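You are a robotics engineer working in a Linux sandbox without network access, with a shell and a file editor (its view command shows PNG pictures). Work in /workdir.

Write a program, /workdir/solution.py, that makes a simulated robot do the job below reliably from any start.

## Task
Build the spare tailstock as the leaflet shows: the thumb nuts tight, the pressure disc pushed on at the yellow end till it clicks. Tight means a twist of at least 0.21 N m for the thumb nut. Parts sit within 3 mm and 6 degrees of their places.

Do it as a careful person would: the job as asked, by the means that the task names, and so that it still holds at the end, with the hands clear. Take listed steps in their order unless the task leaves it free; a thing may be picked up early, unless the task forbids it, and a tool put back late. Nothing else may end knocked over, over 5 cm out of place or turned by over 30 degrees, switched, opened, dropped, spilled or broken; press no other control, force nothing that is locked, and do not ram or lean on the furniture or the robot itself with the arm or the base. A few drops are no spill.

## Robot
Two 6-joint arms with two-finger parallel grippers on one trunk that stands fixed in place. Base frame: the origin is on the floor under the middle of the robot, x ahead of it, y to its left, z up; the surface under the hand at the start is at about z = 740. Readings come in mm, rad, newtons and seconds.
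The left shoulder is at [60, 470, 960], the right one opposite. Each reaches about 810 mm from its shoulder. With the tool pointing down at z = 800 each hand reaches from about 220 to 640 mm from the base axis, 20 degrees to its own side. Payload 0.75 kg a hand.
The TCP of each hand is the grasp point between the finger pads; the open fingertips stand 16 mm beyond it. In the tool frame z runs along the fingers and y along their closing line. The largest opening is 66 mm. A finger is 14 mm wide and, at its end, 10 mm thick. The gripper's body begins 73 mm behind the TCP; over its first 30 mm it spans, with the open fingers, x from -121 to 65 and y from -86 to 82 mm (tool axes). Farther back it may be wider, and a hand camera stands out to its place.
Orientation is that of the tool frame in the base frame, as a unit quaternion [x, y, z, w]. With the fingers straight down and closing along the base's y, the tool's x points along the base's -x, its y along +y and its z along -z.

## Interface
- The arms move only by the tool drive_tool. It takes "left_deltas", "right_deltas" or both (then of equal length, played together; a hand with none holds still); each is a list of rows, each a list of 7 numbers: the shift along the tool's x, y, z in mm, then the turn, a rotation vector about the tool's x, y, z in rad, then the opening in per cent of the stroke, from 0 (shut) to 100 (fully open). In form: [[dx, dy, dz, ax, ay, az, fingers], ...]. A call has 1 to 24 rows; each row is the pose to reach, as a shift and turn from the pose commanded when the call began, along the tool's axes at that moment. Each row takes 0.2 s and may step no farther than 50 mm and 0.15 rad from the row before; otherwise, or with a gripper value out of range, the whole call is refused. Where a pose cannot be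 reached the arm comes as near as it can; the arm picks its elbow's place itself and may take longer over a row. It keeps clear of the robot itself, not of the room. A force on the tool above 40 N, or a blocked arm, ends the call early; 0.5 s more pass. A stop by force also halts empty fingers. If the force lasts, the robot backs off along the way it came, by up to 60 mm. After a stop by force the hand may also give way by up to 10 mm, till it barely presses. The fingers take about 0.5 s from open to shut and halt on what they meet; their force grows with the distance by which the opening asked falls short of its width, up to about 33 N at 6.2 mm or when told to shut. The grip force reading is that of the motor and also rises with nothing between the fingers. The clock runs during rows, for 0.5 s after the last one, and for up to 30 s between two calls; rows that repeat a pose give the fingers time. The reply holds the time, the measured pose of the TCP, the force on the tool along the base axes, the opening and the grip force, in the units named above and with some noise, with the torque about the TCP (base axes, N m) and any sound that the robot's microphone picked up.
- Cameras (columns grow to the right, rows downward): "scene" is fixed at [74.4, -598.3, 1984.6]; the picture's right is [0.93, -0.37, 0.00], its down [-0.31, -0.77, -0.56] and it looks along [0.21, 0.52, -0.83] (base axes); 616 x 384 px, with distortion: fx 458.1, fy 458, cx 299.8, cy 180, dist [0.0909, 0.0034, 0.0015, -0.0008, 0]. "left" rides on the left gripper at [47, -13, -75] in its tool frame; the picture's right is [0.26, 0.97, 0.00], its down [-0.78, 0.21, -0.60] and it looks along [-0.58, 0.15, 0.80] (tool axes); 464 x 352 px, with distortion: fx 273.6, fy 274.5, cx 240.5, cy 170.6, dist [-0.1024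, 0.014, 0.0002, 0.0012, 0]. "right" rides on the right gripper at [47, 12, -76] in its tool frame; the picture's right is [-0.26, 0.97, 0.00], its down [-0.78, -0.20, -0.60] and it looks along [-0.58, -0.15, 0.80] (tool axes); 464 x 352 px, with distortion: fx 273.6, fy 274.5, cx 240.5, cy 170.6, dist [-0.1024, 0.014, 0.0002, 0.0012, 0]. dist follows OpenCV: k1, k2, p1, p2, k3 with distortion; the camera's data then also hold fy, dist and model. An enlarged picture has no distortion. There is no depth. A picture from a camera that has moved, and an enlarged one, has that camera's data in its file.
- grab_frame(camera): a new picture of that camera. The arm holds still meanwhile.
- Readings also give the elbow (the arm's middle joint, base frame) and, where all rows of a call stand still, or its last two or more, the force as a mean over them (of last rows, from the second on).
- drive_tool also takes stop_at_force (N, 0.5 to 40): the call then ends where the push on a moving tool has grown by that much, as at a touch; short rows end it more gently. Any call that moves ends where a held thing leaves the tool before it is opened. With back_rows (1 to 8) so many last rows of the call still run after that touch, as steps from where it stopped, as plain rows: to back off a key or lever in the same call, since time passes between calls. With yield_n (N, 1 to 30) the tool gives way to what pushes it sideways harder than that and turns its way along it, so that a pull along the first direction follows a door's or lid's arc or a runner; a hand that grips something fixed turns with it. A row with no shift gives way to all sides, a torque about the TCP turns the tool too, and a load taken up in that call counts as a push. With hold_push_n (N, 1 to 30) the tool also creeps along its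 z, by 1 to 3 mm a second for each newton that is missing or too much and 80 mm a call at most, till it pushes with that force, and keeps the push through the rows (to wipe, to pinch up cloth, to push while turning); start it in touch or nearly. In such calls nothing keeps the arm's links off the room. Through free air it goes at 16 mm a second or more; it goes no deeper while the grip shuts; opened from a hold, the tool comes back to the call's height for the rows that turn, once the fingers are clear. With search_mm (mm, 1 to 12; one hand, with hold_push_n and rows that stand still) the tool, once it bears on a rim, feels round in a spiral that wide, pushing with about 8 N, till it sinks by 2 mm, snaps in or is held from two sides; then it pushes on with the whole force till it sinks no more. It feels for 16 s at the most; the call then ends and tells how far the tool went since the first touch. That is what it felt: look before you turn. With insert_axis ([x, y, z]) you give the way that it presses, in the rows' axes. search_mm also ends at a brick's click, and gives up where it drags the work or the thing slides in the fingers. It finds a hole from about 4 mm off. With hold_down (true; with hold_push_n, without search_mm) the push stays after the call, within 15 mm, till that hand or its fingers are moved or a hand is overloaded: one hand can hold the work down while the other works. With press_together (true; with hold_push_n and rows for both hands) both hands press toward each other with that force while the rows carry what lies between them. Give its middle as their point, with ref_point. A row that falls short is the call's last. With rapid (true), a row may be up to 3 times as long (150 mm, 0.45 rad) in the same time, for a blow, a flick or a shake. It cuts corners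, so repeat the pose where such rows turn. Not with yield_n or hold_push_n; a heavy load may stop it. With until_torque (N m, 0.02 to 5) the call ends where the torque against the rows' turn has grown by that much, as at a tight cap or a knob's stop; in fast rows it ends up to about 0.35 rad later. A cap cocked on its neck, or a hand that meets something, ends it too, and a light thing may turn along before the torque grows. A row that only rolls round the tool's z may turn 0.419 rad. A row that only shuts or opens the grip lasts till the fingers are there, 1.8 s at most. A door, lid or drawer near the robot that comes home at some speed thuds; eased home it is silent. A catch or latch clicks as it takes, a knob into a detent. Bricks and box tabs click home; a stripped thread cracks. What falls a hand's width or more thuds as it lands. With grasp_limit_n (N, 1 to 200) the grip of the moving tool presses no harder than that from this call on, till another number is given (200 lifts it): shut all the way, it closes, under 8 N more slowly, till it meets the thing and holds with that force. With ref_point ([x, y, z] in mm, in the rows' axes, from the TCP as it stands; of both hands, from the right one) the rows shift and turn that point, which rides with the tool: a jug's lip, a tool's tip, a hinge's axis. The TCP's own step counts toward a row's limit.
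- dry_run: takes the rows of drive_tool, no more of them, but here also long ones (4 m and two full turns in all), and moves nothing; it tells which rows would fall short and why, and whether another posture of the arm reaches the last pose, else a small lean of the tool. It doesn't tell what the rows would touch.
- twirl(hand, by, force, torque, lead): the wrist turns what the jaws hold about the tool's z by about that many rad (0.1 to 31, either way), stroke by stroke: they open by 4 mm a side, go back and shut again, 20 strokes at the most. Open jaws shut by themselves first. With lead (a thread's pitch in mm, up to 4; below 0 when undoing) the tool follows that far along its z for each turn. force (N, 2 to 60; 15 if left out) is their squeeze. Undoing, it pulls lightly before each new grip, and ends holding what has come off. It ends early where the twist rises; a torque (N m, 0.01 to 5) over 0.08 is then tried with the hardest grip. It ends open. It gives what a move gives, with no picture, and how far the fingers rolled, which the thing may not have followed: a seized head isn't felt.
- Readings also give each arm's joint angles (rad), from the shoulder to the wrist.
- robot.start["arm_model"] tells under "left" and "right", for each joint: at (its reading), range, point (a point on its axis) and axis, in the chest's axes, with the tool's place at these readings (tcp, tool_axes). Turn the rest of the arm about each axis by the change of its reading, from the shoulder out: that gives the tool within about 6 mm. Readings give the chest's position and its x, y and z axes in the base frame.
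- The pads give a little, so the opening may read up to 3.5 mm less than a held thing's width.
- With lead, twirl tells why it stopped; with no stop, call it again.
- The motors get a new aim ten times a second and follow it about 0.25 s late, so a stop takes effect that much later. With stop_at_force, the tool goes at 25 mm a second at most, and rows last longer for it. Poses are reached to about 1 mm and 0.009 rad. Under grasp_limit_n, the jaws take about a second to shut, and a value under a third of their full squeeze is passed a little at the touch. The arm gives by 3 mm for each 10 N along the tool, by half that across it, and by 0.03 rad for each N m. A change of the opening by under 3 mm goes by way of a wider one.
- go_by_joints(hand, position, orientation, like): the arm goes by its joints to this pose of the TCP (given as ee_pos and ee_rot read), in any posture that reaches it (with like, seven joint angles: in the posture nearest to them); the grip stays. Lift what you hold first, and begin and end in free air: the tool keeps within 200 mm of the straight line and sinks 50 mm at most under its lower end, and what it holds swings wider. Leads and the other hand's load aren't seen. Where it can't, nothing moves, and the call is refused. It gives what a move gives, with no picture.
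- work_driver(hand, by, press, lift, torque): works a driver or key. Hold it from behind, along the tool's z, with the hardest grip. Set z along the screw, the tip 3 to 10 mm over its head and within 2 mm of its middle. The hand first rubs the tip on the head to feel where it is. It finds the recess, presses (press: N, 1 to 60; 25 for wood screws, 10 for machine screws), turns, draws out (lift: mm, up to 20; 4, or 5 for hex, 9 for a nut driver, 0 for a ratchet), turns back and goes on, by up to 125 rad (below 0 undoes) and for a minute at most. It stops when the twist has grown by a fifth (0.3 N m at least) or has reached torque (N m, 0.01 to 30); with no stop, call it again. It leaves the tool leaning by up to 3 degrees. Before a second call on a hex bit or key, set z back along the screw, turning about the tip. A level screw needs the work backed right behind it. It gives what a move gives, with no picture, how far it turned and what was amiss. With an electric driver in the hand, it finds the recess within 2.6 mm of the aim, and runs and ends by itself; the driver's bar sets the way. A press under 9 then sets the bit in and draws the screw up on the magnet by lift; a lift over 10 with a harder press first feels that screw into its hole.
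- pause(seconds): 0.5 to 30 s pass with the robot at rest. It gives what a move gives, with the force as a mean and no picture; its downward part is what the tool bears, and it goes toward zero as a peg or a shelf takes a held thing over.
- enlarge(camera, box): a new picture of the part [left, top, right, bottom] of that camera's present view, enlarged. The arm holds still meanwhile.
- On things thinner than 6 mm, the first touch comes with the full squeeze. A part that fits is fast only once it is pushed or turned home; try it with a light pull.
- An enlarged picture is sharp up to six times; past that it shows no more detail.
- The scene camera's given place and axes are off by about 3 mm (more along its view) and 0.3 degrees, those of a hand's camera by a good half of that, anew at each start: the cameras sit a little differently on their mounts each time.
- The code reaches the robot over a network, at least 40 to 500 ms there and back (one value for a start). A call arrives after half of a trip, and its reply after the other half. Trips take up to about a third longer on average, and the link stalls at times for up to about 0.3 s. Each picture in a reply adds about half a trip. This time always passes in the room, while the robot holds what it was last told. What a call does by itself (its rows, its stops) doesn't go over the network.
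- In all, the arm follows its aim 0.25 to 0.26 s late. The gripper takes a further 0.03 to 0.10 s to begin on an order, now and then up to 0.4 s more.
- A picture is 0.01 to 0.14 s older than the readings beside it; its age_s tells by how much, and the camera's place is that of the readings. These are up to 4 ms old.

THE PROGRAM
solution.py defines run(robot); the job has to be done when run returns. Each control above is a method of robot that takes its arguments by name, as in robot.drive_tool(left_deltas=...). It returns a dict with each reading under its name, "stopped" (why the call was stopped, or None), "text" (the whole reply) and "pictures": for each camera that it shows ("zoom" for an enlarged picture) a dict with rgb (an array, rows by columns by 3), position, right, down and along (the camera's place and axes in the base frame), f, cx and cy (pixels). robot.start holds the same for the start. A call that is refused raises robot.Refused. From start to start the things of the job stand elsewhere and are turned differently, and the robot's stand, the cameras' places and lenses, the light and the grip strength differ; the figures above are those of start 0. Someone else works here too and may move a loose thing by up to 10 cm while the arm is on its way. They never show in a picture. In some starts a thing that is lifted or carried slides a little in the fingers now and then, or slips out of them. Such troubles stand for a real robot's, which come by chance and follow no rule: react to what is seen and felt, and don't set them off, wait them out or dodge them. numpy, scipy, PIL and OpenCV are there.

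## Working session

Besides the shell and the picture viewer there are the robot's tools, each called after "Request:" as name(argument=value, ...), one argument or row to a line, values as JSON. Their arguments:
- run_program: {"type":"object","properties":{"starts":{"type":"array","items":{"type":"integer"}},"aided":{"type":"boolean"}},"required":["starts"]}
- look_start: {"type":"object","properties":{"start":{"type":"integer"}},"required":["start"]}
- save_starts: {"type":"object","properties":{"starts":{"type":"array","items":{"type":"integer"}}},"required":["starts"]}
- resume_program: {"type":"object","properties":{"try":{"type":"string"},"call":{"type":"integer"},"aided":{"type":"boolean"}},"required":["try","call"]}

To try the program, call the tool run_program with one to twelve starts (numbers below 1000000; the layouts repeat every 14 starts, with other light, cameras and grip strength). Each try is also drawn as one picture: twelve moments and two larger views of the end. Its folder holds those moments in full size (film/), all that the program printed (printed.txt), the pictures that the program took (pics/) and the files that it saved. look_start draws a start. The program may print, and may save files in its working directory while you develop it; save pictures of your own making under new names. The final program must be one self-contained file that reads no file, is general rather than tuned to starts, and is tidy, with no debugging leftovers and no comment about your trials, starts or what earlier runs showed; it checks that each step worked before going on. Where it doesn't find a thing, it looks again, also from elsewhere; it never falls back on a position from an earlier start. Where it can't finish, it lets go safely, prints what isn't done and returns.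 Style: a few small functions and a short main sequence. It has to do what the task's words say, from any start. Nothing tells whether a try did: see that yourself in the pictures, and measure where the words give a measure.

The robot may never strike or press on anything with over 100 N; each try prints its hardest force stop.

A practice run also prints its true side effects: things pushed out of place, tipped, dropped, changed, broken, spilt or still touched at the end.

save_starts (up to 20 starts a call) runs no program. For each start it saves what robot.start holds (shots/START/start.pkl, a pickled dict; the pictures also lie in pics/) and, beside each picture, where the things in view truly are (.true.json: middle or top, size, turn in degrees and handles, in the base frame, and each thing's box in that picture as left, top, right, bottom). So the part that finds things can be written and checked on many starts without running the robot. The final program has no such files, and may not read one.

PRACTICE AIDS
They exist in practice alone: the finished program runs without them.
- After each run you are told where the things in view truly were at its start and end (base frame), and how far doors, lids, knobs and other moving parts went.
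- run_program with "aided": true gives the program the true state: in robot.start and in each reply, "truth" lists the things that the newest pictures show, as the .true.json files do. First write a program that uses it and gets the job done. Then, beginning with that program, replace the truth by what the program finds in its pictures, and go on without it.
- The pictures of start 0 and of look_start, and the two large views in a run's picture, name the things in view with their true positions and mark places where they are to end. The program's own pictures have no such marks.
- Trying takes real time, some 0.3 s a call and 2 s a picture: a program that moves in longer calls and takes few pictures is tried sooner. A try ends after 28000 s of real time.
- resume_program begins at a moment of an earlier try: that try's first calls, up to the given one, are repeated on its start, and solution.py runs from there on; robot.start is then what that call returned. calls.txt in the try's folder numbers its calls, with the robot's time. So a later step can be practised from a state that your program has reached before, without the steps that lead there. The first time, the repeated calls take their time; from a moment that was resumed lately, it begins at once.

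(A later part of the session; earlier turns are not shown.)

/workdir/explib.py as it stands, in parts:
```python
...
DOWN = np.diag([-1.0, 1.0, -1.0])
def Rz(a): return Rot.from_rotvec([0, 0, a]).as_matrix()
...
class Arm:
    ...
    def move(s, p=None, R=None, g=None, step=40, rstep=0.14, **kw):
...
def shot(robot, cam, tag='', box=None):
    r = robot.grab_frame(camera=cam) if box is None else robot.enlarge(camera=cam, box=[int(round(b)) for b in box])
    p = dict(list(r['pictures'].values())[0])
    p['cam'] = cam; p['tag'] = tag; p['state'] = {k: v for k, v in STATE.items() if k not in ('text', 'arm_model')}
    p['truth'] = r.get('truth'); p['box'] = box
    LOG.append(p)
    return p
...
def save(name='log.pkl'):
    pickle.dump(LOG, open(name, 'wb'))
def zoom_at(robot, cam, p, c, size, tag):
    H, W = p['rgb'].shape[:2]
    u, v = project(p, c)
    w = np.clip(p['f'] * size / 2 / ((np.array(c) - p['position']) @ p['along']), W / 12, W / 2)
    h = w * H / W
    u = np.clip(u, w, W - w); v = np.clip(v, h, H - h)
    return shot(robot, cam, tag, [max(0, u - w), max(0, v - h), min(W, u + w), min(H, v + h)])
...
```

Request:
run_program(
  starts=[3],
)

```text
start 3: the program ran to its end; ended at 198 s after 193 calls; force stops 0; side effects: none; picture: runs/005_start3/film.png
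truly, at the start (base frame, mm): bearing half middle [520.0, 502.0, 750.0], turned -89.0 degrees; bearing half middle [432.0, -196.0, 750.0], turned -113.0 degrees; bearing block middle [341.0, 340.0, 761.0], turned 132.0 degrees; bearing cap middle [540.0, -206.0, 759.0], turned -150.0 degrees; bearing half middle [452.0, 393.0, 750.0], turned -50.0 degrees; bearing half middle [629.0, -196.0, 750.0], turned -85.0 degrees; bearing block middle [415.0, 509.0, 761.0], turned 168.0 degrees; bearing cap middle [550.0, -45.0, 759.0], turned 66.0 degrees; steel spindle middle [601.0, 240.0, 773.0], turned 176.0 degrees; thumb nut middle [428.0, -101.0, 753.0], turned 127.0 degrees; thumb nut middle [324.0, -181.0, 762.0], turned -85.0 degrees; thumb nut middle [320.0, -239.0, 762.0], turned -15.0 degrees; thumb nut middle [362.0, -327.0, 753.0], turned 148.0 degrees; pressure disc middle [589.0, 79.0, 777.0], turned 178.0 degrees; nut board middle [333.0, -180.0, 748.0], turned -91.0 degrees; spindle rest middle [597.0, 196.0, 755.0], turned -94.0 degrees
truly, at the end (base frame, mm): bearing half middle [520.0, 502.0, 750.0], turned -89.0 degrees; bearing half middle [432.0, -196.0, 750.0], turned -113.0 degrees; bearing block middle [341.0, 340.0, 761.0], turned 132.0 degrees; bearing cap middle [540.0, -206.0, 759.0], turned -150.0 degrees; bearing half middle [452.0, 393.0, 750.0], turned -50.0 degrees; bearing half middle [629.0, -196.0, 750.0], turned -85.0 degrees; bearing block middle [415.0, 509.0, 761.0], turned 168.0 degrees; bearing cap middle [550.0, -45.0, 759.0], turned 66.0 degrees; steel spindle middle [601.0, 240.0, 773.0], turned 176.0 degrees; thumb nut middle [428.0, -101.0, 753.0], turned 127.0 degrees; thumb nut middle [324.0, -181.0, 762.0],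 turned -85.0 degrees; thumb nut middle [320.0, -239.0, 762.0], turned -15.0 degrees; thumb nut middle [362.0, -327.0, 753.0], turned 148.0 degrees; pressure disc middle [589.0, 79.0, 777.0], turned 178.0 degrees
. 947.] [403.1, 173.1, 922.5] [-0.041, 0.999, 0.018, 0.028] [8.9, -7.6, -3.6]
plate [476. 154. 986.] [443.3, 175.2, 977.2] [-0.042, 0.995, 0.005, -0.086] [-15.7, 10.2, -4.3]
plate [440. 175. 947.] [407.9, 193.9, 923.9] [0.527, 0.849, 0.031, 0.011] [13.0, -9.1, 0.4]
plate [444. 143. 947.] [414.5, 162.6, 935.3] [-0.514, 0.857, -0.008, 0.038] [-9.7, 10.3, -2.7]
plate [381. 156. 934.] [354.6, 170.4, 907.1] [-0.039, 0.983, 0.026, 0.178] [8.0, -11.1, -1.1]
plate [ 416.  173. 1015.] [380.6, 186.8, 1003.4] [0.258, 0.965, 0.019, 0.036] [-10.3, 8.7, -5.3]
plate [446. 161. 948.] [417.0, 180.7, 938.7] [0.753, 0.653, 0.073, -0.016] [-1.8, 2.3, 1.1]
cap [ 521. -212.  862.] [521.9, -209.6, 869.7] [-0.247, 0.969, 0.007, 0.001] [4.7, 1.4, 5.0]
cap [ 531. -188.  862.] [532.8, -185.6, 871.0] [0.437, 0.899, 0.008, -0.002] [5.1, 1.4, 4.9]
cap [ 473. -238.  833.] [474.1, -232.7, 842.0] [-0.236, 0.924, 0.08, 0.29] [3.9, 1.8, 4.6]
cap [ 493. -192.  852.] [493.2, -190.1, 860.9] [0.101, 0.984, -0.007, 0.15] [2.6, 1.7, 4.6]
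upper [ 420. -194.  834.] [422.1, -188.6, 841.7] [0.0, 1.0, 0.007, 0.004] [3.5, 1.8, 4.8]
upper [ 412. -235.  823.] [412.8, -230.3, 832.2] [-0.534, 0.82, 0.112, 0.174] [3.5, 1.7, 4.1]
upper [ 380. -171.  812.] [381.4, -167.7, 821.4] [0.195, 0.935, -0.051, 0.29] [2.5, 3.9, 4.0]
nutup [416. -99. 837.] [414.9, -95.2, 846.9] [-0.003, 1.0, 0.007, 0.003] [3.4, 4.2, 4.6]
nutup [ 376. -127.  815.] [378.8, -120.8, 824.9] [-0.229, 0.925, 0.08, 0.291] [1.9, 2.2, 4.1]
nut [ 350. -325.  837.] [353.4, -321.0, 843.4] [-0.002, 1.0, 0.009, 0.005] [2.7, 2.3, 4.6]
nut [ 344. -342.  815.] [348.0, -335.8, 823.2] [-0.136, 0.943, 0.056, 0.299] [4.2, -0.9, 4.5]
disc [590.  83. 882.] [508.6, -60.8, 885.6] [-0.052, 0.998, 0.016, 0.034] [-7.4, -6.3, 1.4]
disc [578.  62. 880.] [499.4, -80.8, 883.0] [-0.599, 0.789, -0.056, 0.124] [5.9, 6.9, 3.6]
disc [531.  83. 864.] [453.8, -65.0, 857.0] [-0.042, 0.943, 0.033, 0.328] [-5.6, -7.5, 3.7]
plate [432. 164. 947.] [332.3, -0.3, 908.9] [-0.048, 0.989, 0.023, 0.138] [-7.5, -15.6, -2.5]
plate [476. 166. 986.] [363.1, 6.5, 958.0] [-0.05, 0.999, 0.015, 0.014] [-15.0, -23.6, -7.3]
plate [440. 145. 947.] [342.6, -17.9, 894.6] [-0.597, 0.792, -0.064, 0.114] [8.8, 17.3, -0.5]
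plate [ 416.  147. 1015.] [302.3, -22.4, 951.8] [-0.341, 0.931, -0.029, 0.127] [3.4, 4.8, -3.8]
plate [399. 113. 934.] [309.9, -52.3, 872.4] [-0.432, 0.864, 0.026, 0.258] [5.1, 12.8, -2.7]
plate [452. 142. 947.] [353.0, -21.5, 912.9] [0.832, -0.537, 0.098, -0.097] [-8.6, -15.6, -1.7]
```

```bash
cd /workdir; ls runs/005_start3; head -22 runs/005_start3/printed.txt; cat > lsheet.py <<'EOF'
import sys,pickle
from PIL import Image, ImageDraw
log=pickle.load(open(sys.argv[1],'rb'))
if len(sys.argv)==2:
    print([(i,p['tag'],'z' if p['box'] else '') for i,p in enumerate(log)]); sys.exit()
cols=int(sys.argv[2]); scale=float(sys.argv[3]); idx=eval(sys.argv[4])
ims=[Image.fromarray(log[i]['rgb'].astype('uint8')) for i in idx]
w=int(max(i.width for i in ims)*scale); h=int(max(i.height for i in ims)*scale)
W=Image.new('RGB',(w*cols,h*((len(ims)+cols-1)//cols)))
for k,(im,i) in enumerate(zip(ims,idx)):
    if scale!=1: im=im.resize((int(im.width*scale),int(im.height*scale)),Image.LANCZOS)
    ImageDraw.Draw(im).text((4,4),f"{i} {log[i]['tag']}",fill=(255,0,0))
    W.paste(im,((k%cols)*w,(k//cols)*h))
W.save('tmp/a.png')
EOF
python3 lsheet.py runs/005_start3/log.pkl; python3 lsheet.py runs/005_start3/log.pkl 3 1 "[11,13,15,17,19,21,23,25,27]"
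```

```text
calls.txt
film
film.png
log.pkl
pics
printed.txt
solution.py
half [508. 500. 834.] [508.1, 496.0, 840.9] [0.001, 1.0, -0.005, 0.005] [1.7, -0.1, 5.2]
half [519. 458. 823.] [520.4, 454.8, 831.6] [-0.671, 0.716, 0.127, 0.144] [1.6, 0.0, 4.6]
half [464. 517. 812.] [466.4, 513.7, 818.3] [0.145, 0.942, -0.049, 0.3] [1.5, 0.9, 3.4]
half [493. 476. 827.] [494.7, 475.0, 833.7] [-0.342, 0.928, 0.045, 0.142] [2.3, 0.9, 4.7]
block [391. 508. 873.] [392.7, 507.1, 879.0] [0.098, 0.995, -0.006, 0.007] [0.6, 0.4, 4.6]
block [410. 464. 867.] [412.2, 463.4, 872.6] [-0.624, 0.775, 0.055, 0.076] [1.2, 0.3, 4.5]
block [333. 520. 841.] [336.0, 517.5, 847.1] [0.099, 0.947, -0.034, 0.305] [1.3, -1.1, 3.9]
block [372. 474. 862.] [371.9, 471.9, 867.7] [-0.297, 0.943, 0.038, 0.148] [0.2, 0.4, 6.1]
spindle [607. 235. 888.] [576.6, 266.9, 888.7] [-0.043, 0.995, 0.006, -0.09] [7.4, -2.2, 2.8]
spindle [536. 235. 868.] [508.9, 259.5, 868.8] [-0.038, 0.971, 0.014, 0.237] [1.0, -1.1, 4.1]
spindle [583. 255. 885.] [550.5, 282.9, 891.6] [0.399, 0.916, 0.023, 0.033] [1.4, -0.9, 4.1]
plate [432. 156. 947.] [403.1, 173.1, 922.5] [-0.041, 0.999, 0.018, 0.028] [8.9, -7.6, -3.6]
plate [476. 154. 986.] [443.3, 175.2, 977.2] [-0.042, 0.995, 0.005, -0.086] [-15.7, 10.2, -4.3]
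plate [440. 175. 947.] [407.9, 193.9, 923.9] [0.527, 0.849, 0.031, 0.011] [13.0, -9.1, 0.4]
plate [444. 143. 947.] [414.5, 162.6, 935.3] [-0.514, 0.857, -0.008, 0.038] [-9.7, 10.3, -2.7]
plate [381. 156. 934.] [354.6, 170.4, 907.1] [-0.039, 0.983, 0.026, 0.178] [8.0, -11.1, -1.1]
plate [ 416.  173. 1015.] [380.6, 186.8, 1003.4] [0.258, 0.965, 0.019, 0.036] [-10.3, 8.7, -5.3]
plate [446. 161. 948.] [417.0, 180.7, 938.7] [0.753, 0.653, 0.073, -0.016] [-1.8, 2.3, 1.1]
cap [ 521. -212.  862.] [521.9, -209.6, 869.7] [-0.247, 0.969, 0.007, 0.001] [4.7, 1.4, 5.0]
cap [ 531. -188.  862.] [532.8, -185.6, 871.0] [0.437, 0.899, 0.008, -0.002] [5.1, 1.4, 4.9]
cap [ 473. -238.  833.] [474.1, -232.7, 842.0] [-0.236, 0.924, 0.08, 0.29] [3.9, 1.8, 4.6]
cap [ 493. -192.  852.] [493.2, -190.1, 860.9] [0.101, 0.984, -0.007, 0.15] [2.6, 1.7, 4.6]
[(0, 'fingers', ''), (1, 'fingers', ''), (2, 'fingers', ''), (3, 'fingers', ''), (4, 'fingers', ''), (5, 'fingers', ''), (6, 'fingers', ''), (7, 'fingers', ''), (8, 'half', ''), (9, 'half', 'z'), (10, 'half', ''), (11, 'half', 'z'), (12, 'half', ''), (13, 'half', 'z'), (14, 'half', ''), (15, 'half', 'z'), (16, 'block', ''), (17, 'block', 'z'), (18, 'block', ''), (19, 'block', 'z'), (20, 'block', ''), (21, 'block', 'z'), (22, 'block', ''), (23, 'block', 'z'), (24, 'spindle', ''), (25, 'spindle', 'z'), (26, 'spindle', ''), (27, 'spindle', 'z'), (28, 'spindle', ''), (29, 'spindle', 'z'), (30, 'plate', ''), (31, 'plate', ''), (32, 'plate', ''), (33, 'plate', ''), (34, 'plate', ''), (35, 'plate', ''), (36, 'plate', ''), (37, 'leaflet', ''), (38, 'leaflet', 'z'), (39, 'leaflet', 'z'), (40, 'leaflet', 'z'), (41, 'leaflet', 'z'), (42, 'cap', ''), (43, 'cap', 'z'), (44, 'cap', ''), (45, 'cap', 'z'), (46, 'cap', ''), (47, 'cap', 'z'), (48, 'cap', ''), (49, 'cap',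 'z'), (50, 'upper', ''), (51, 'upper', 'z'), (52, 'upper', ''), (53, 'upper', 'z'), (54, 'upper', ''), (55, 'upper', 'z'), (56, 'nutup', ''), (57, 'nutup', 'z'), (58, 'nutup', ''), (59, 'nutup', 'z'), (60, 'nut', ''), (61, 'nut', 'z'), (62, 'nut', ''), (63, 'nut', 'z'), (64, 'disc', ''), (65, 'disc', 'z'), (66, 'disc', ''), (67, 'disc', 'z'), (68, 'disc', ''), (69, 'disc', 'z'), (70, 'plate', ''), (71, 'plate', ''), (72, 'plate', ''), (73, 'plate', ''), (74, 'plate', ''), (75, 'plate', '')]
```

View /workdir/tmp/a.png

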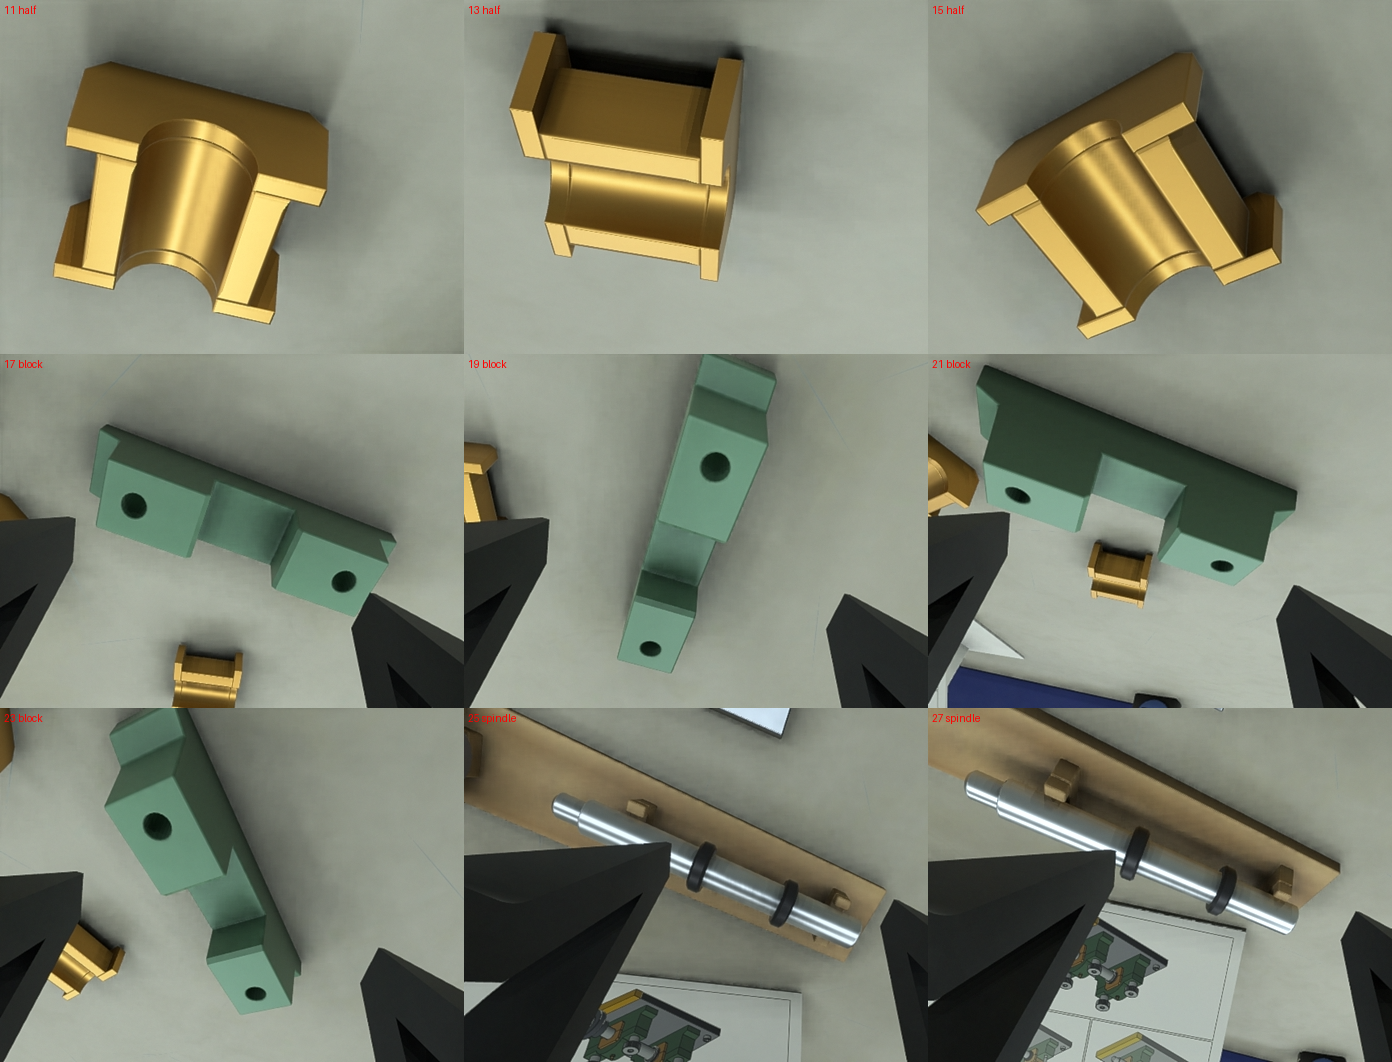

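```bash
cd /workdir; python3 lsheet.py runs/005_start3/log.pkl 3 1 "[43,47,49,53,57,59,63,39,40,0,2,4]"
```

```text
(no output)
```

View /workdir/tmp/a.png

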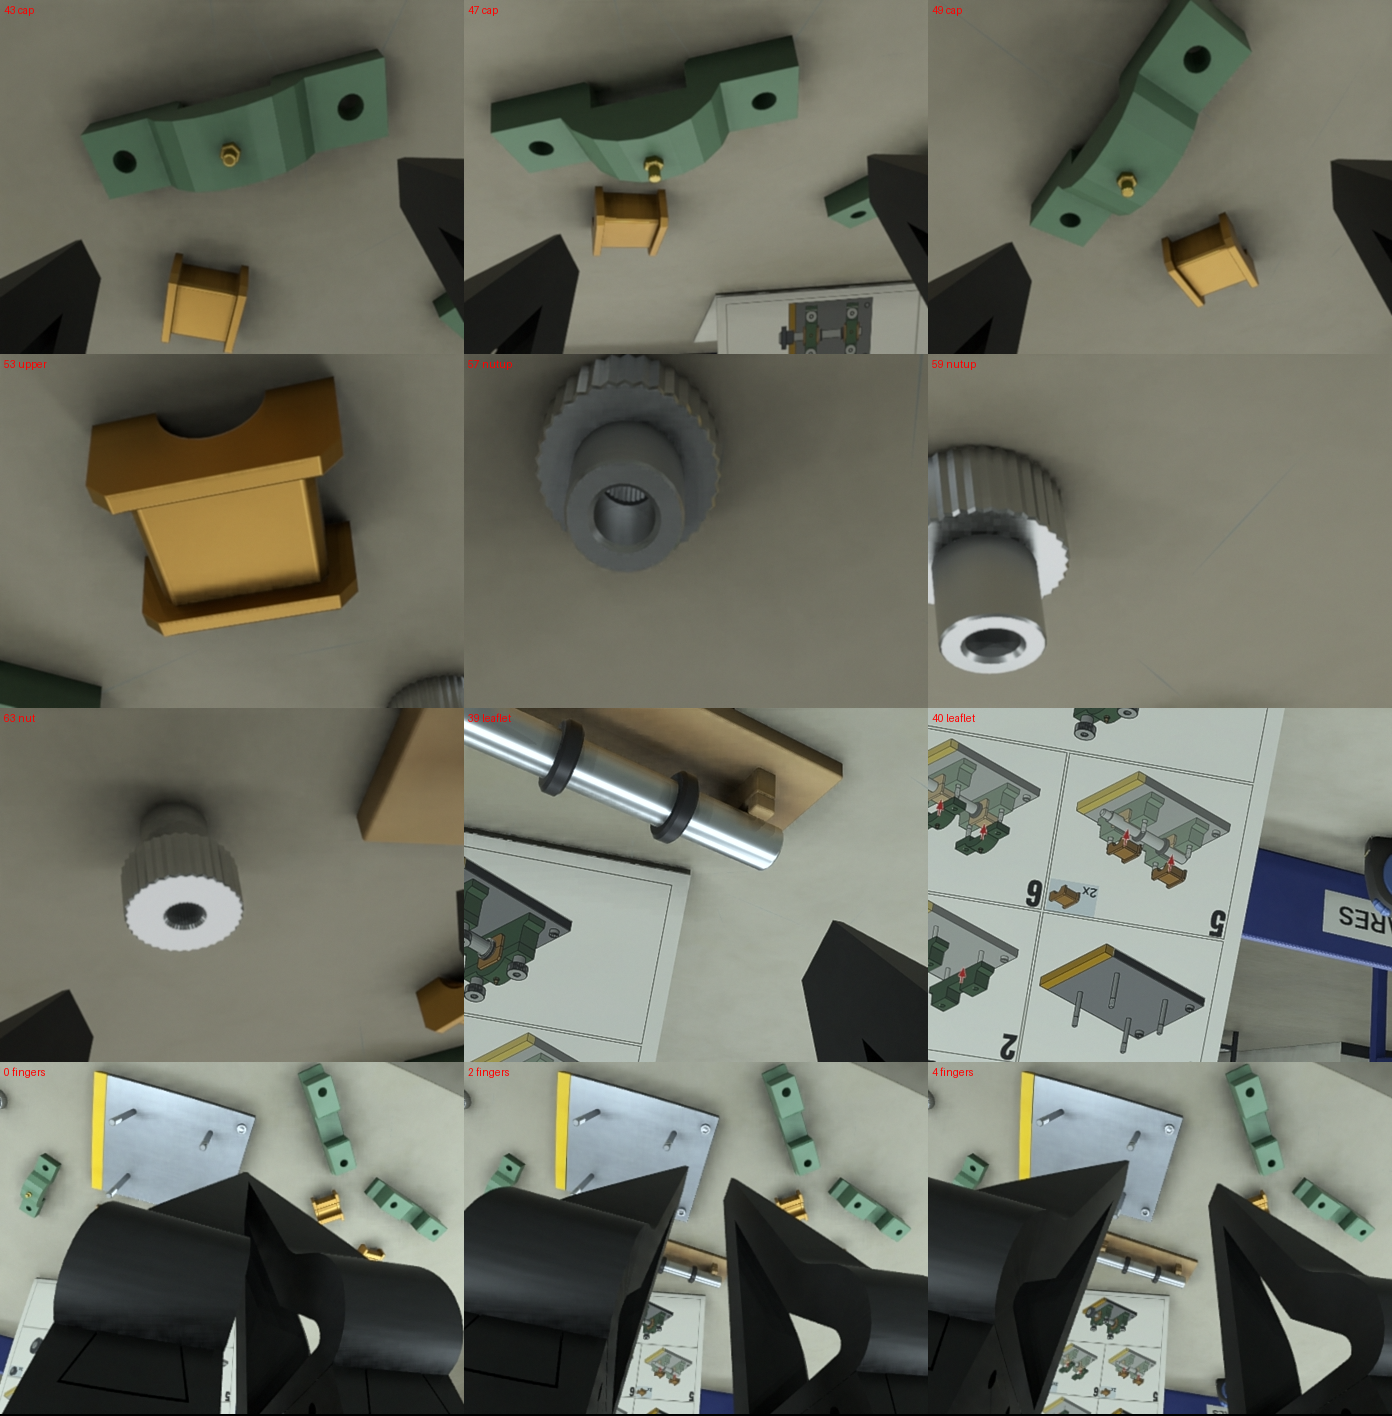

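```bash
cd /workdir; cat > exp.py <<'EOF'
def shadow(cam, sg, a):
    S = np.array([60, 470 * sg, 960.]); u = np.array([np.cos(a), np.sin(a), 0]); Z = np.array([0, 0, 1.])
    E = S - 20 * u + 305 * Z; W = S + 270 * u + 260 * Z; T = W - 200 * Z
    g = np.stack(np.meshgrid(np.arange(280, 700, 20), np.arange(-450, 600, 20), [750.]), -1).reshape(-1, 3)
    d = g - cam; d /= np.linalg.norm(d, axis=1)[:, None]
    hid = np.zeros(len(g), bool)
    for A, B, r in ((S, E, 50), (E, W, 65), (W, T, 90), (W - 90 * Z, W - 90 * Z + 110 * u, 45)):
        for t in np.linspace(0, 1, 12):
            P = A + (B - A) * t - cam
            hid |= np.linalg.norm(np.cross(d, P), axis=1) < r
    return hid.sum(), T
def run(robot):
    L, R = Arm(robot, 'left'), Arm(robot, 'right')
    try:
        cam = robot.start['pictures']['scene']['position']
        for A, sg in ((L, 1), (R, -1)):
            c = [(shadow(cam, sg, a)[0] + abs(a), a) for a in sg * np.arange(-1.5, 2.7, 0.3)]
            a = min(c)[1]; print(A.side, min(c))
            a0 = np.arctan2(A.p[1] - 470 * sg, A.p[0] - 60)
            n = int(abs(a - a0) / 0.6) + 1
            for b in np.linspace(a0, a, n + 1):
                A.move(shadow(cam, sg, b)[1], Rz(b) @ DOWN)
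        sc = shot(robot, 'scene', 'parked')
        for y in (-330, -110, 110, 330, 500):
            zoom_at(robot, 'scene', sc, [480, y, 750], 620, 'tile')
    finally:
        save()
EOF
cat explib.py exp.py > solution.py
```

```text
(no output)
```

Request:
run_program(
  starts=[0,1,2,3,4,5,6],
  aided=true,
)

```text
start 0: the program ran to its end; ended at 13 s after 14 calls; force stops 0; side effects: none; picture: runs/006_start0/film.png
truly, at the start (base frame, mm): 
truly, at the end (base frame, mm): 
left (np.float64(2.220446049250313e-16), np.float64(2.220446049250313e-16))
right (np.float64(0.9000000000000004), np.float64(-0.9000000000000004))

start 1: the program ran to its end; ended at 9 s after 11 calls; force stops 0; side effects: none; picture: runs/006_start1/film.png
truly, at the start (base frame, mm): 
truly, at the end (base frame, mm): 
left (np.float64(1.5), np.float64(-1.5))
right (np.float64(2.220446049250313e-16), np.float64(-2.220446049250313e-16))

start 2: the program ran to its end; ended at 10 s after 11 calls; force stops 0; side effects: none; picture: runs/006_start2/film.png
truly, at the start (base frame, mm): 
truly, at the end (base frame, mm): 
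left (np.float64(2.220446049250313e-16), np.float64(2.220446049250313e-16))
right (np.float64(1.2), np.float64(1.2))

start 3: the program ran to its end; ended at 19 s after 16 calls; force stops 0; side effects: none; picture: runs/006_start3/film.png
truly, at the start (base frame, mm): bearing half middle [520.0, 502.0, 750.0], turned -89.0 degrees; bearing half middle [432.0, -196.0, 750.0], turned -113.0 degrees; bearing block middle [341.0, 340.0, 761.0], turned 132.0 degrees; bearing cap middle [540.0, -206.0, 759.0], turned -150.0 degrees; bearing half middle [452.0, 393.0, 750.0], turned -50.0 degrees; bearing half middle [629.0, -196.0, 750.0], turned -85.0 degrees; bearing block middle [415.0, 509.0, 761.0], turned 168.0 degrees; bearing cap middle [550.0, -45.0, 759.0], turned 66.0 degrees; steel spindle middle [601.0, 240.0, 773.0], turned 176.0 degrees; thumb nut middle [428.0, -101.0, 753.0], turned 127.0 degrees; thumb nut middle [324.0, -181.0, 762.0], turned -85.0 degrees; thumb nut middle [320.0, -239.0, 762.0], turned -15.0 degrees; thumb nut middle [362.0, -327.0, 753.0], turned 148.0 degrees; pressure disc middle [589.0, 79.0, 777.0], turned 178.0 degrees; nut board middle [333.0, -180.0, 748.0], turned -91.0 degrees; spindle rest middle [597.0, 196.0, 755.0], turned -94.0 degrees
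truly, at the end (base frame, mm): bearing half middle [520.0, 502.0, 750.0], turned -89.0 degrees; bearing half middle [432.0, -196.0, 750.0], turned -113.0 degrees; bearing block middle [341.0, 340.0, 761.0], turned 132.0 degrees; bearing cap middle [540.0, -206.0, 759.0], turned -150.0 degrees; bearing half middle [452.0, 393.0, 750.0], turned -50.0 degrees; bearing half middle [629.0, -196.0, 750.0], turned -85.0 degrees; bearing block middle [415.0, 509.0, 761.0], turned 168.0 degrees; bearing cap middle [550.0, -45.0, 759.0], turned 66.0 degrees; steel spindle middle [601.0, 240.0, 773.0], turned 176.0 degrees; thumb nut middle [428.0, -101.0, 753.0], turned 127.0 degrees; thumb nut middle [324.0, -181.0, 762.0], turned -85.0 degrees; thumb nut middle [320.0, -239.0, 762.0], turned -15.0 degrees; thumb nut middle [362.0, -327.0, 753.0], turned 148.0 degrees; pressure disc middle [589.0, 79.0, 777.0], turned 178.0 degrees; nut board middle [333.0, -180.0, 748.0], turned -91.0 degrees
left (np.float64(154.7), np.float64(2.700000000000001))
right (np.float64(2.220446049250313e-16), np.float64(-2.220446049250313e-16))

start 4: the program ran to its end; ended at 7 s after 12 calls; force stops 0; side effects: none; picture: runs/006_start4/film.png
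truly, at the start (base frame, mm): 
truly, at the end (base frame, mm): 
left (np.float64(2.220446049250313e-16), np.float64(2.220446049250313e-16))
right (np.float64(1.5000000000000004), np.float64(-1.5000000000000004))

start 5: the program ran to its end; ended at 15 s after 15 calls; force stops 0; side effects: none; picture: runs/006_start5/film.png
truly, at the start (base frame, mm): bearing half middle [453.0, 308.0, 750.0], turned 15.0 degrees; bearing half middle [385.0, -152.0, 750.0], turned -101.0 degrees; bearing block middle [318.0, 424.0, 761.0], turned -158.0 degrees; bearing cap middle [391.0, -44.0, 759.0], turned -94.0 degrees; bearing half middle [251.0, 309.0, 750.0], turned 31.0 degrees; bearing half middle [448.0, -236.0, 750.0], turned -108.0 degrees; bearing block middle [496.0, 509.0, 761.0], turned -6.0 degrees; bearing cap middle [495.0, -100.0, 759.0], turned -173.0 degrees; steel spindle middle [541.0, 203.0, 773.0], turned -174.0 degrees; thumb nut middle [285.0, -105.0, 762.0], turned -90.0 degrees; thumb nut middle [347.0, -205.0, 753.0], turned -179.0 degrees; thumb nut middle [351.0, -302.0, 753.0], turned -126.0 degrees; pressure disc middle [559.0, 43.0, 777.0], turned -171.0 degrees; nut board middle [285.0, -130.0, 748.0], turned -90.0 degrees; spindle rest middle [545.0, 159.0, 755.0], turned -84.0 degrees; leaflet middle [724.0, 101.0, 873.0], turned -93.0 degrees
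truly, at the end (base frame, mm): bearing half middle [453.0, 308.0, 750.0], turned 15.0 degrees; bearing half middle [385.0, -152.0, 750.0], turned -101.0 degrees; bearing block middle [318.0, 424.0, 761.0], turned -158.0 degrees; bearing cap middle [391.0, -44.0, 759.0], turned -94.0 degrees; bearing half middle [251.0, 309.0, 750.0], turned 31.0 degrees; bearing half middle [448.0, -236.0, 750.0], turned -108.0 degrees; bearing block middle [496.0, 509.0, 761.0], turned -6.0 degrees; bearing cap middle [495.0, -100.0, 759.0], turned -173.0 degrees; steel spindle middle [541.0, 203.0, 773.0], turned -174.0 degrees; thumb nut middle [285.0, -105.0, 762.0], turned -90.0 degrees; thumb nut middle [347.0, -205.0, 753.0], turned -179.0 degrees; thumb nut middle [351.0, -302.0, 753.0], turned -126.0 degrees; pressure disc middle [559.0, 43.0, 777.0], turned -171.0 degrees; nut board middle [285.0, -130.0, 748.0], turned -90.0 degrees
left (np.float64(23.8), np.float64(1.8000000000000007))
right (np.float64(2.220446049250313e-16), np.float64(-2.220446049250313e-16))

start 6: the program ran to its end; ended at 11 s after 11 calls; force stops 0; side effects: none; picture: runs/006_start6/film.png
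truly, at the start (base frame, mm): 
truly, at the end (base frame, mm): 
left (np.float64(1.2), np.float64(-1.2))
right (np.float64(2.220446049250313e-16), np.float64(-2.220446049250313e-16))
```

Request:
run_program(
  starts=[7,8,9,10,11,12,13],
  aided=true,
)

```text
start 7: the program ran to its end; ended at 17 s after 14 calls; force stops 0; side effects: none; picture: runs/007_start7/film.png
truly, at the start (base frame, mm): bearing half middle [559.0, 400.0, 750.0], turned 127.0 degrees; bearing half middle [427.0, -152.0, 750.0], turned -82.0 degrees; bearing block middle [322.0, 499.0, 761.0], turned -158.0 degrees; bearing cap middle [631.0, -231.0, 759.0], turned 17.0 degrees; bearing half middle [459.0, 497.0, 750.0], turned 0.0 degrees; bearing half middle [497.0, -119.0, 750.0], turned -109.0 degrees; bearing block middle [306.0, 275.0, 761.0], turned -36.0 degrees; bearing cap middle [514.0, 30.0, 759.0], turned -79.0 degrees; steel spindle middle [623.0, 235.0, 773.0], turned 179.0 degrees; thumb nut middle [411.0, 4.0, 753.0], turned -173.0 degrees; thumb nut middle [289.0, -59.0, 753.0], turned -113.0 degrees; thumb nut middle [490.0, -55.0, 753.0], turned 101.0 degrees; thumb nut middle [421.0, -218.0, 753.0], turned -135.0 degrees; pressure disc middle [621.0, 73.0, 777.0], turned -178.0 degrees; nut board middle [335.0, -80.0, 748.0], turned -90.0 degrees; spindle rest middle [621.0, 191.0, 755.0], turned -91.0 degrees
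truly, at the end (base frame, mm): bearing half middle [559.0, 400.0, 750.0], turned 127.0 degrees; bearing half middle [427.0, -152.0, 750.0], turned -82.0 degrees; bearing block middle [322.0, 499.0, 761.0], turned -158.0 degrees; bearing cap middle [631.0, -231.0, 759.0], turned 17.0 degrees; bearing half middle [459.0, 497.0, 750.0], turned 0.0 degrees; bearing half middle [497.0, -119.0, 750.0], turned -109.0 degrees; bearing block middle [306.0, 275.0, 761.0], turned -36.0 degrees; bearing cap middle [514.0, 30.0, 759.0], turned -79.0 degrees; steel spindle middle [623.0, 235.0, 773.0], turned 179.0 degrees; thumb nut middle [411.0, 4.0, 753.0], turned -173.0 degrees; thumb nut middle [289.0, -59.0, 753.0], turned -113.0 degrees; thumb nut middle [490.0, -55.0, 753.0], turned 101.0 degrees; thumb nut middle [421.0, -218.0, 753.0], turned -135.0 degrees; pressure disc middle [621.0, 73.0, 777.0], turned -178.0 degrees
left (np.float64(2.220446049250313e-16), np.float64(2.220446049250313e-16))
right (np.float64(1.2000000000000002), np.float64(-1.2000000000000002))

start 8: the program ran to its end; ended at 11 s after 12 calls; force stops 0; side effects: none; picture: runs/007_start8/film.png
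truly, at the start (base frame, mm): 
truly, at the end (base frame, mm): 
left (np.float64(0.6000000000000005), np.float64(0.6000000000000005))
right (np.float64(2.220446049250313e-16), np.float64(-2.220446049250313e-16))

start 9: the program ran to its end; ended at 19 s after 13 calls; force stops 0; side effects: none; picture: runs/007_start9/film.png
truly, at the start (base frame, mm): 
truly, at the end (base frame, mm): 
left (np.float64(0.6000000000000005), np.float64(0.6000000000000005))
right (np.float64(2.220446049250313e-16), np.float64(-2.220446049250313e-16))

start 10: the program ran to its end; ended at 10 s after 11 calls; force stops 0; side effects: none; picture: runs/007_start10/film.png
truly, at the start (base frame, mm): bearing half middle [566.0, 260.0, 750.0], turned -171.0 degrees; bearing half middle [443.0, -283.0, 750.0], turned -89.0 degrees; bearing block middle [342.0, 213.0, 761.0], turned 85.0 degrees; bearing cap middle [378.0, -131.0, 759.0], turned -83.0 degrees; bearing half middle [313.0, 147.0, 750.0], turned 112.0 degrees; bearing half middle [538.0, -355.0, 750.0], turned -86.0 degrees; bearing block middle [300.0, 388.0, 761.0], turned -89.0 degrees; bearing cap middle [554.0, -261.0, 759.0], turned 180.0 degrees; steel spindle middle [534.0, 31.0, 773.0], turned -178.0 degrees; thumb nut middle [275.0, -136.0, 753.0], turned -69.0 degrees; thumb nut middle [232.0, -244.0, 753.0], turned 79.0 degrees; thumb nut middle [342.0, -317.0, 753.0], turned -72.0 degrees; thumb nut middle [501.0, -425.0, 753.0], turned 54.0 degrees; pressure disc middle [538.0, -130.0, 777.0], turned -176.0 degrees; nut board middle [285.0, -280.0, 748.0], turned -90.0 degrees; spindle rest middle [534.0, -13.0, 755.0], turned -88.0 degrees
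truly, at the end (base frame, mm): bearing half middle [566.0, 260.0, 750.0], turned -171.0 degrees; bearing half middle [443.0, -283.0, 750.0], turned -89.0 degrees; bearing block middle [342.0, 213.0, 761.0], turned 85.0 degrees; bearing cap middle [378.0, -131.0, 759.0], turned -83.0 degrees; bearing half middle [313.0, 147.0, 750.0], turned 112.0 degrees; bearing half middle [538.0, -355.0, 750.0], turned -86.0 degrees; bearing block middle [300.0, 388.0, 761.0], turned -89.0 degrees; bearing cap middle [554.0, -261.0, 759.0], turned 180.0 degrees; steel spindle middle [534.0, 31.0, 773.0], turned -178.0 degrees; thumb nut middle [275.0, -136.0, 753.0], turned -69.0 degrees; thumb nut middle [232.0, -244.0, 753.0], turned 79.0 degrees; thumb nut middle [342.0, -317.0, 753.0], turned -72.0 degrees; thumb nut middle [501.0, -425.0, 753.0], turned 54.0 degrees; pressure disc middle [538.0, -130.0, 777.0], turned -176.0 degrees; nut board middle [285.0, -280.0, 748.0], turned -90.0 degrees
left (np.float64(1.5), np.float64(-1.5))
right (np.float64(2.220446049250313e-16), np.float64(-2.220446049250313e-16))

start 11: the program ran to its end; ended at 14 s after 11 calls; force stops 0; side effects: none; picture: runs/007_start11/film.png
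truly, at the start (base frame, mm): 
truly, at the end (base frame, mm): 
left (np.float64(2.220446049250313e-16), np.float64(2.220446049250313e-16))
right (np.float64(1.2), np.float64(1.2))

start 12: the program ran to its end; ended at 14 s after 13 calls; force stops 0; side effects: none; picture: runs/007_start12/film.png
truly, at the start (base frame, mm): 
truly, at the end (base frame, mm): 
left (np.float64(2.220446049250313e-16), np.float64(2.220446049250313e-16))
right (np.float64(0.9000000000000004), np.float64(-0.9000000000000004))

start 13: the program ran to its end; ended at 17 s after 17 calls; force stops 0; side effects: none; picture: runs/007_start13/film.png
truly, at the start (base frame, mm): 
truly, at the end (base frame, mm): 
left (np.float64(2.220446049250313e-16), np.float64(2.220446049250313e-16))
right (np.float64(125.7), np.float64(-2.700000000000001))
```

```bash
cd /workdir; cat > ortho.py <<'EOF'
import pickle,glob,numpy as np,cv2
def proj(p,X):
    d=X-p['position']; z=d@p['along']; x=d@p['right']/z; y=d@p['down']/z
    if 'dist' in p:
        r2=x*x+y*y; k=1+p['dist'][0]*r2+p['dist'][1]*r2*r2; x,y=x*k,y*k
    return p['cx']+p['f']*x,p['cy']+p['f']*y
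S=1.7
xs=np.arange(720,190,-S); ys=np.arange(620,-520,-S)
G=np.stack(np.broadcast_arrays(xs[:,None],ys[None,:],752.),-1)
outs=[]
for i in range(14):
    log=pickle.load(open(glob.glob(f'runs/00[67]_start{i}/log.pkl')[0],'rb'))
    out=np.zeros(G.shape,np.uint8)
    for p in log:
        u,v=proj(p,G); H,W=p['rgb'].shape[:2]
        ok=(u>0)&(u<W-1)&(v>0)&(v<H-1)
        im=cv2.remap(p['rgb'].astype(np.uint8),u.astype('f4'),v.astype('f4'),cv2.INTER_LINEAR)
        out[ok]=im[ok]
    px=lambda x,y:(int((620-y)/S),int((720-x)/S))
    for sg in(1,-1): cv2.circle(out,px(60,470*sg),int(590/S),(255,0,0) if sg>0 else (0,0,255),1)
    for x in range(200,720,100):
        for y in range(-500,620,100): cv2.circle(out,px(x,y),1,(0,0,0),-1)
    cv2.circle(out,px(400,0),4,(0,0,0),1)
    cv2.putText(out,str(i),(5,20),0,.7,(255,255,0),2)
    outs.append(out)
for k,(a,b) in enumerate(((0,8),(8,14))):
    cv2.imwrite(f'tmp/o{k}.png',np.vstack([np.hstack(outs[j:j+2]) for j in range(a,b,2)])[...,::-1])
EOF
python3 ortho.py
```

```text
(no output)
```

View /workdir/tmp/o0.png

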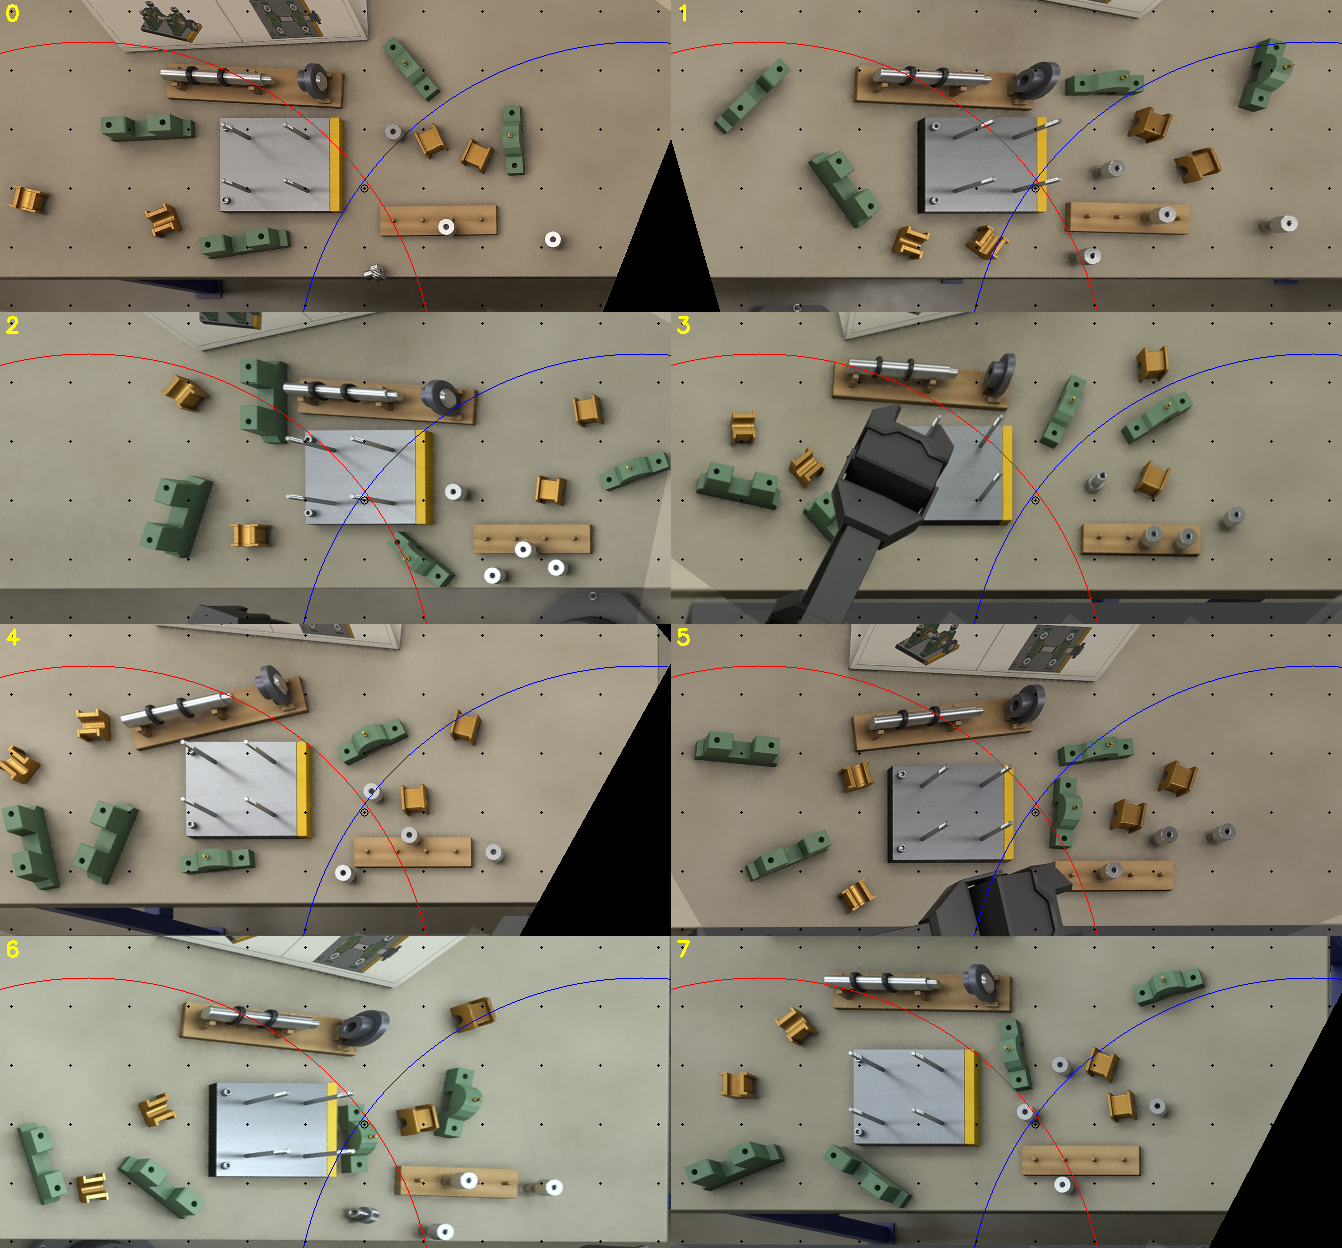

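View /workdir/tmp/o1.png

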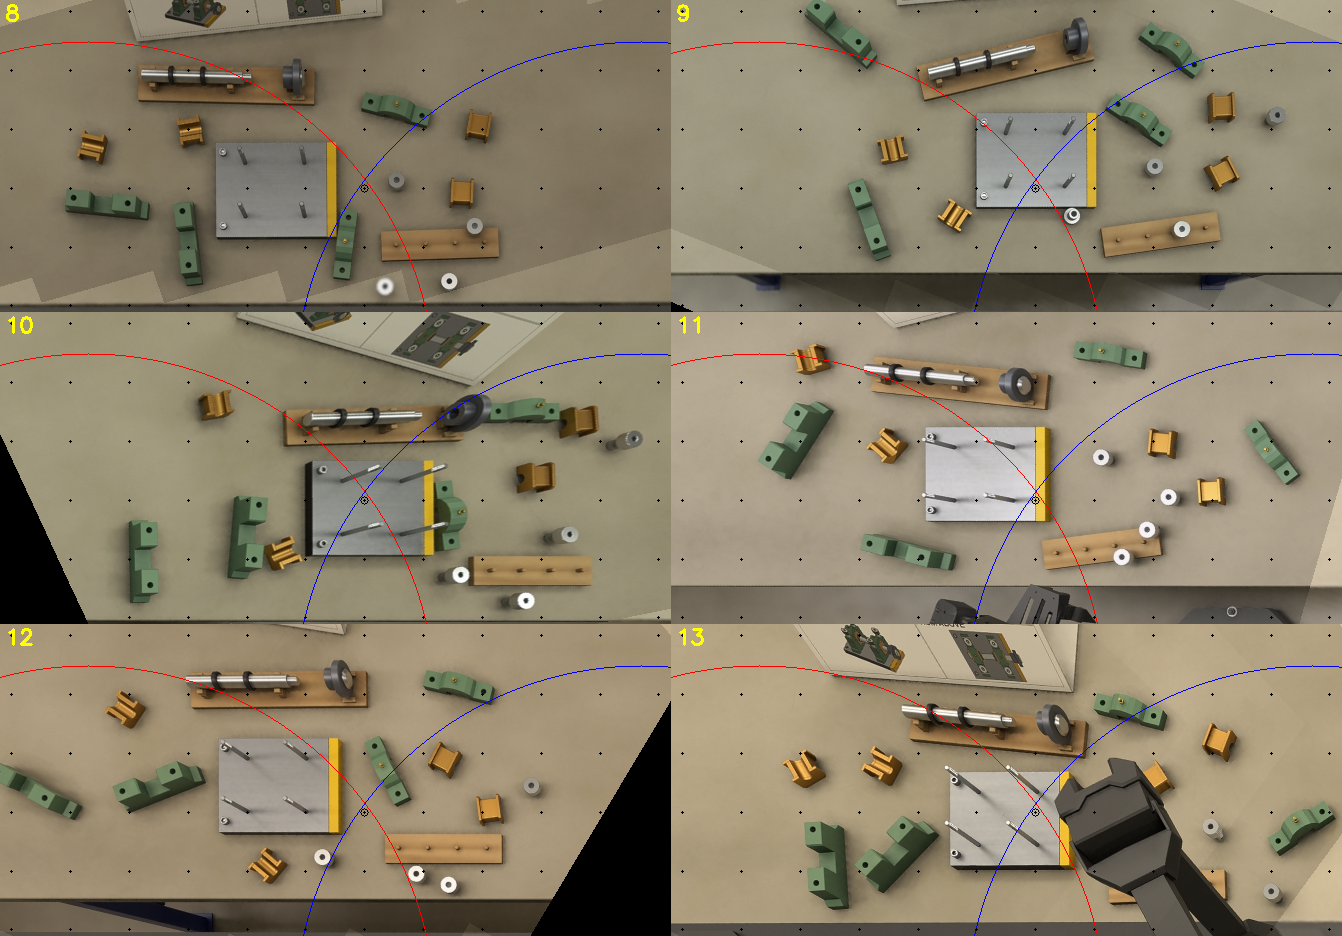

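```bash
cd /workdir; cat > crop.py <<'EOF'
import pickle,glob,numpy as np,cv2
from ortho import proj
ims=[]
for i,c in ((0,(258,-15)),(0,(495,-48)),(6,(245,5)),(9,(350,-62)),(9,(437,-202)),(8,(410,-55)),(13,(372,-300)),(1,(432,-125))):
    log=pickle.load(open(glob.glob(f'runs/00[67]_start{i}/log.pkl')[0],'rb'))
    best=None
    for p in log[1:]:
        u,v=proj(p,np.array([*c,752.])); H,W=p['rgb'].shape[:2]
        m=min(u,v,W-u,H-v)
        if best is None or m>best[0]: best=(m,p,u,v)
    m,p,u,v=best
    im=cv2.getRectSubPix(p['rgb'].astype('uint8'),(70,70),(u,v)); im=cv2.resize(im,(280,280),interpolation=cv2.INTER_CUBIC)
    cv2.putText(im,str(i),(5,20),0,.7,(255,255,0),2); ims.append(im)
cv2.imwrite('tmp/a.png',np.vstack([np.hstack(ims[:4]),np.hstack(ims[4:])])[...,::-1])
EOF
python3 crop.py
```

```text
(no output)
```

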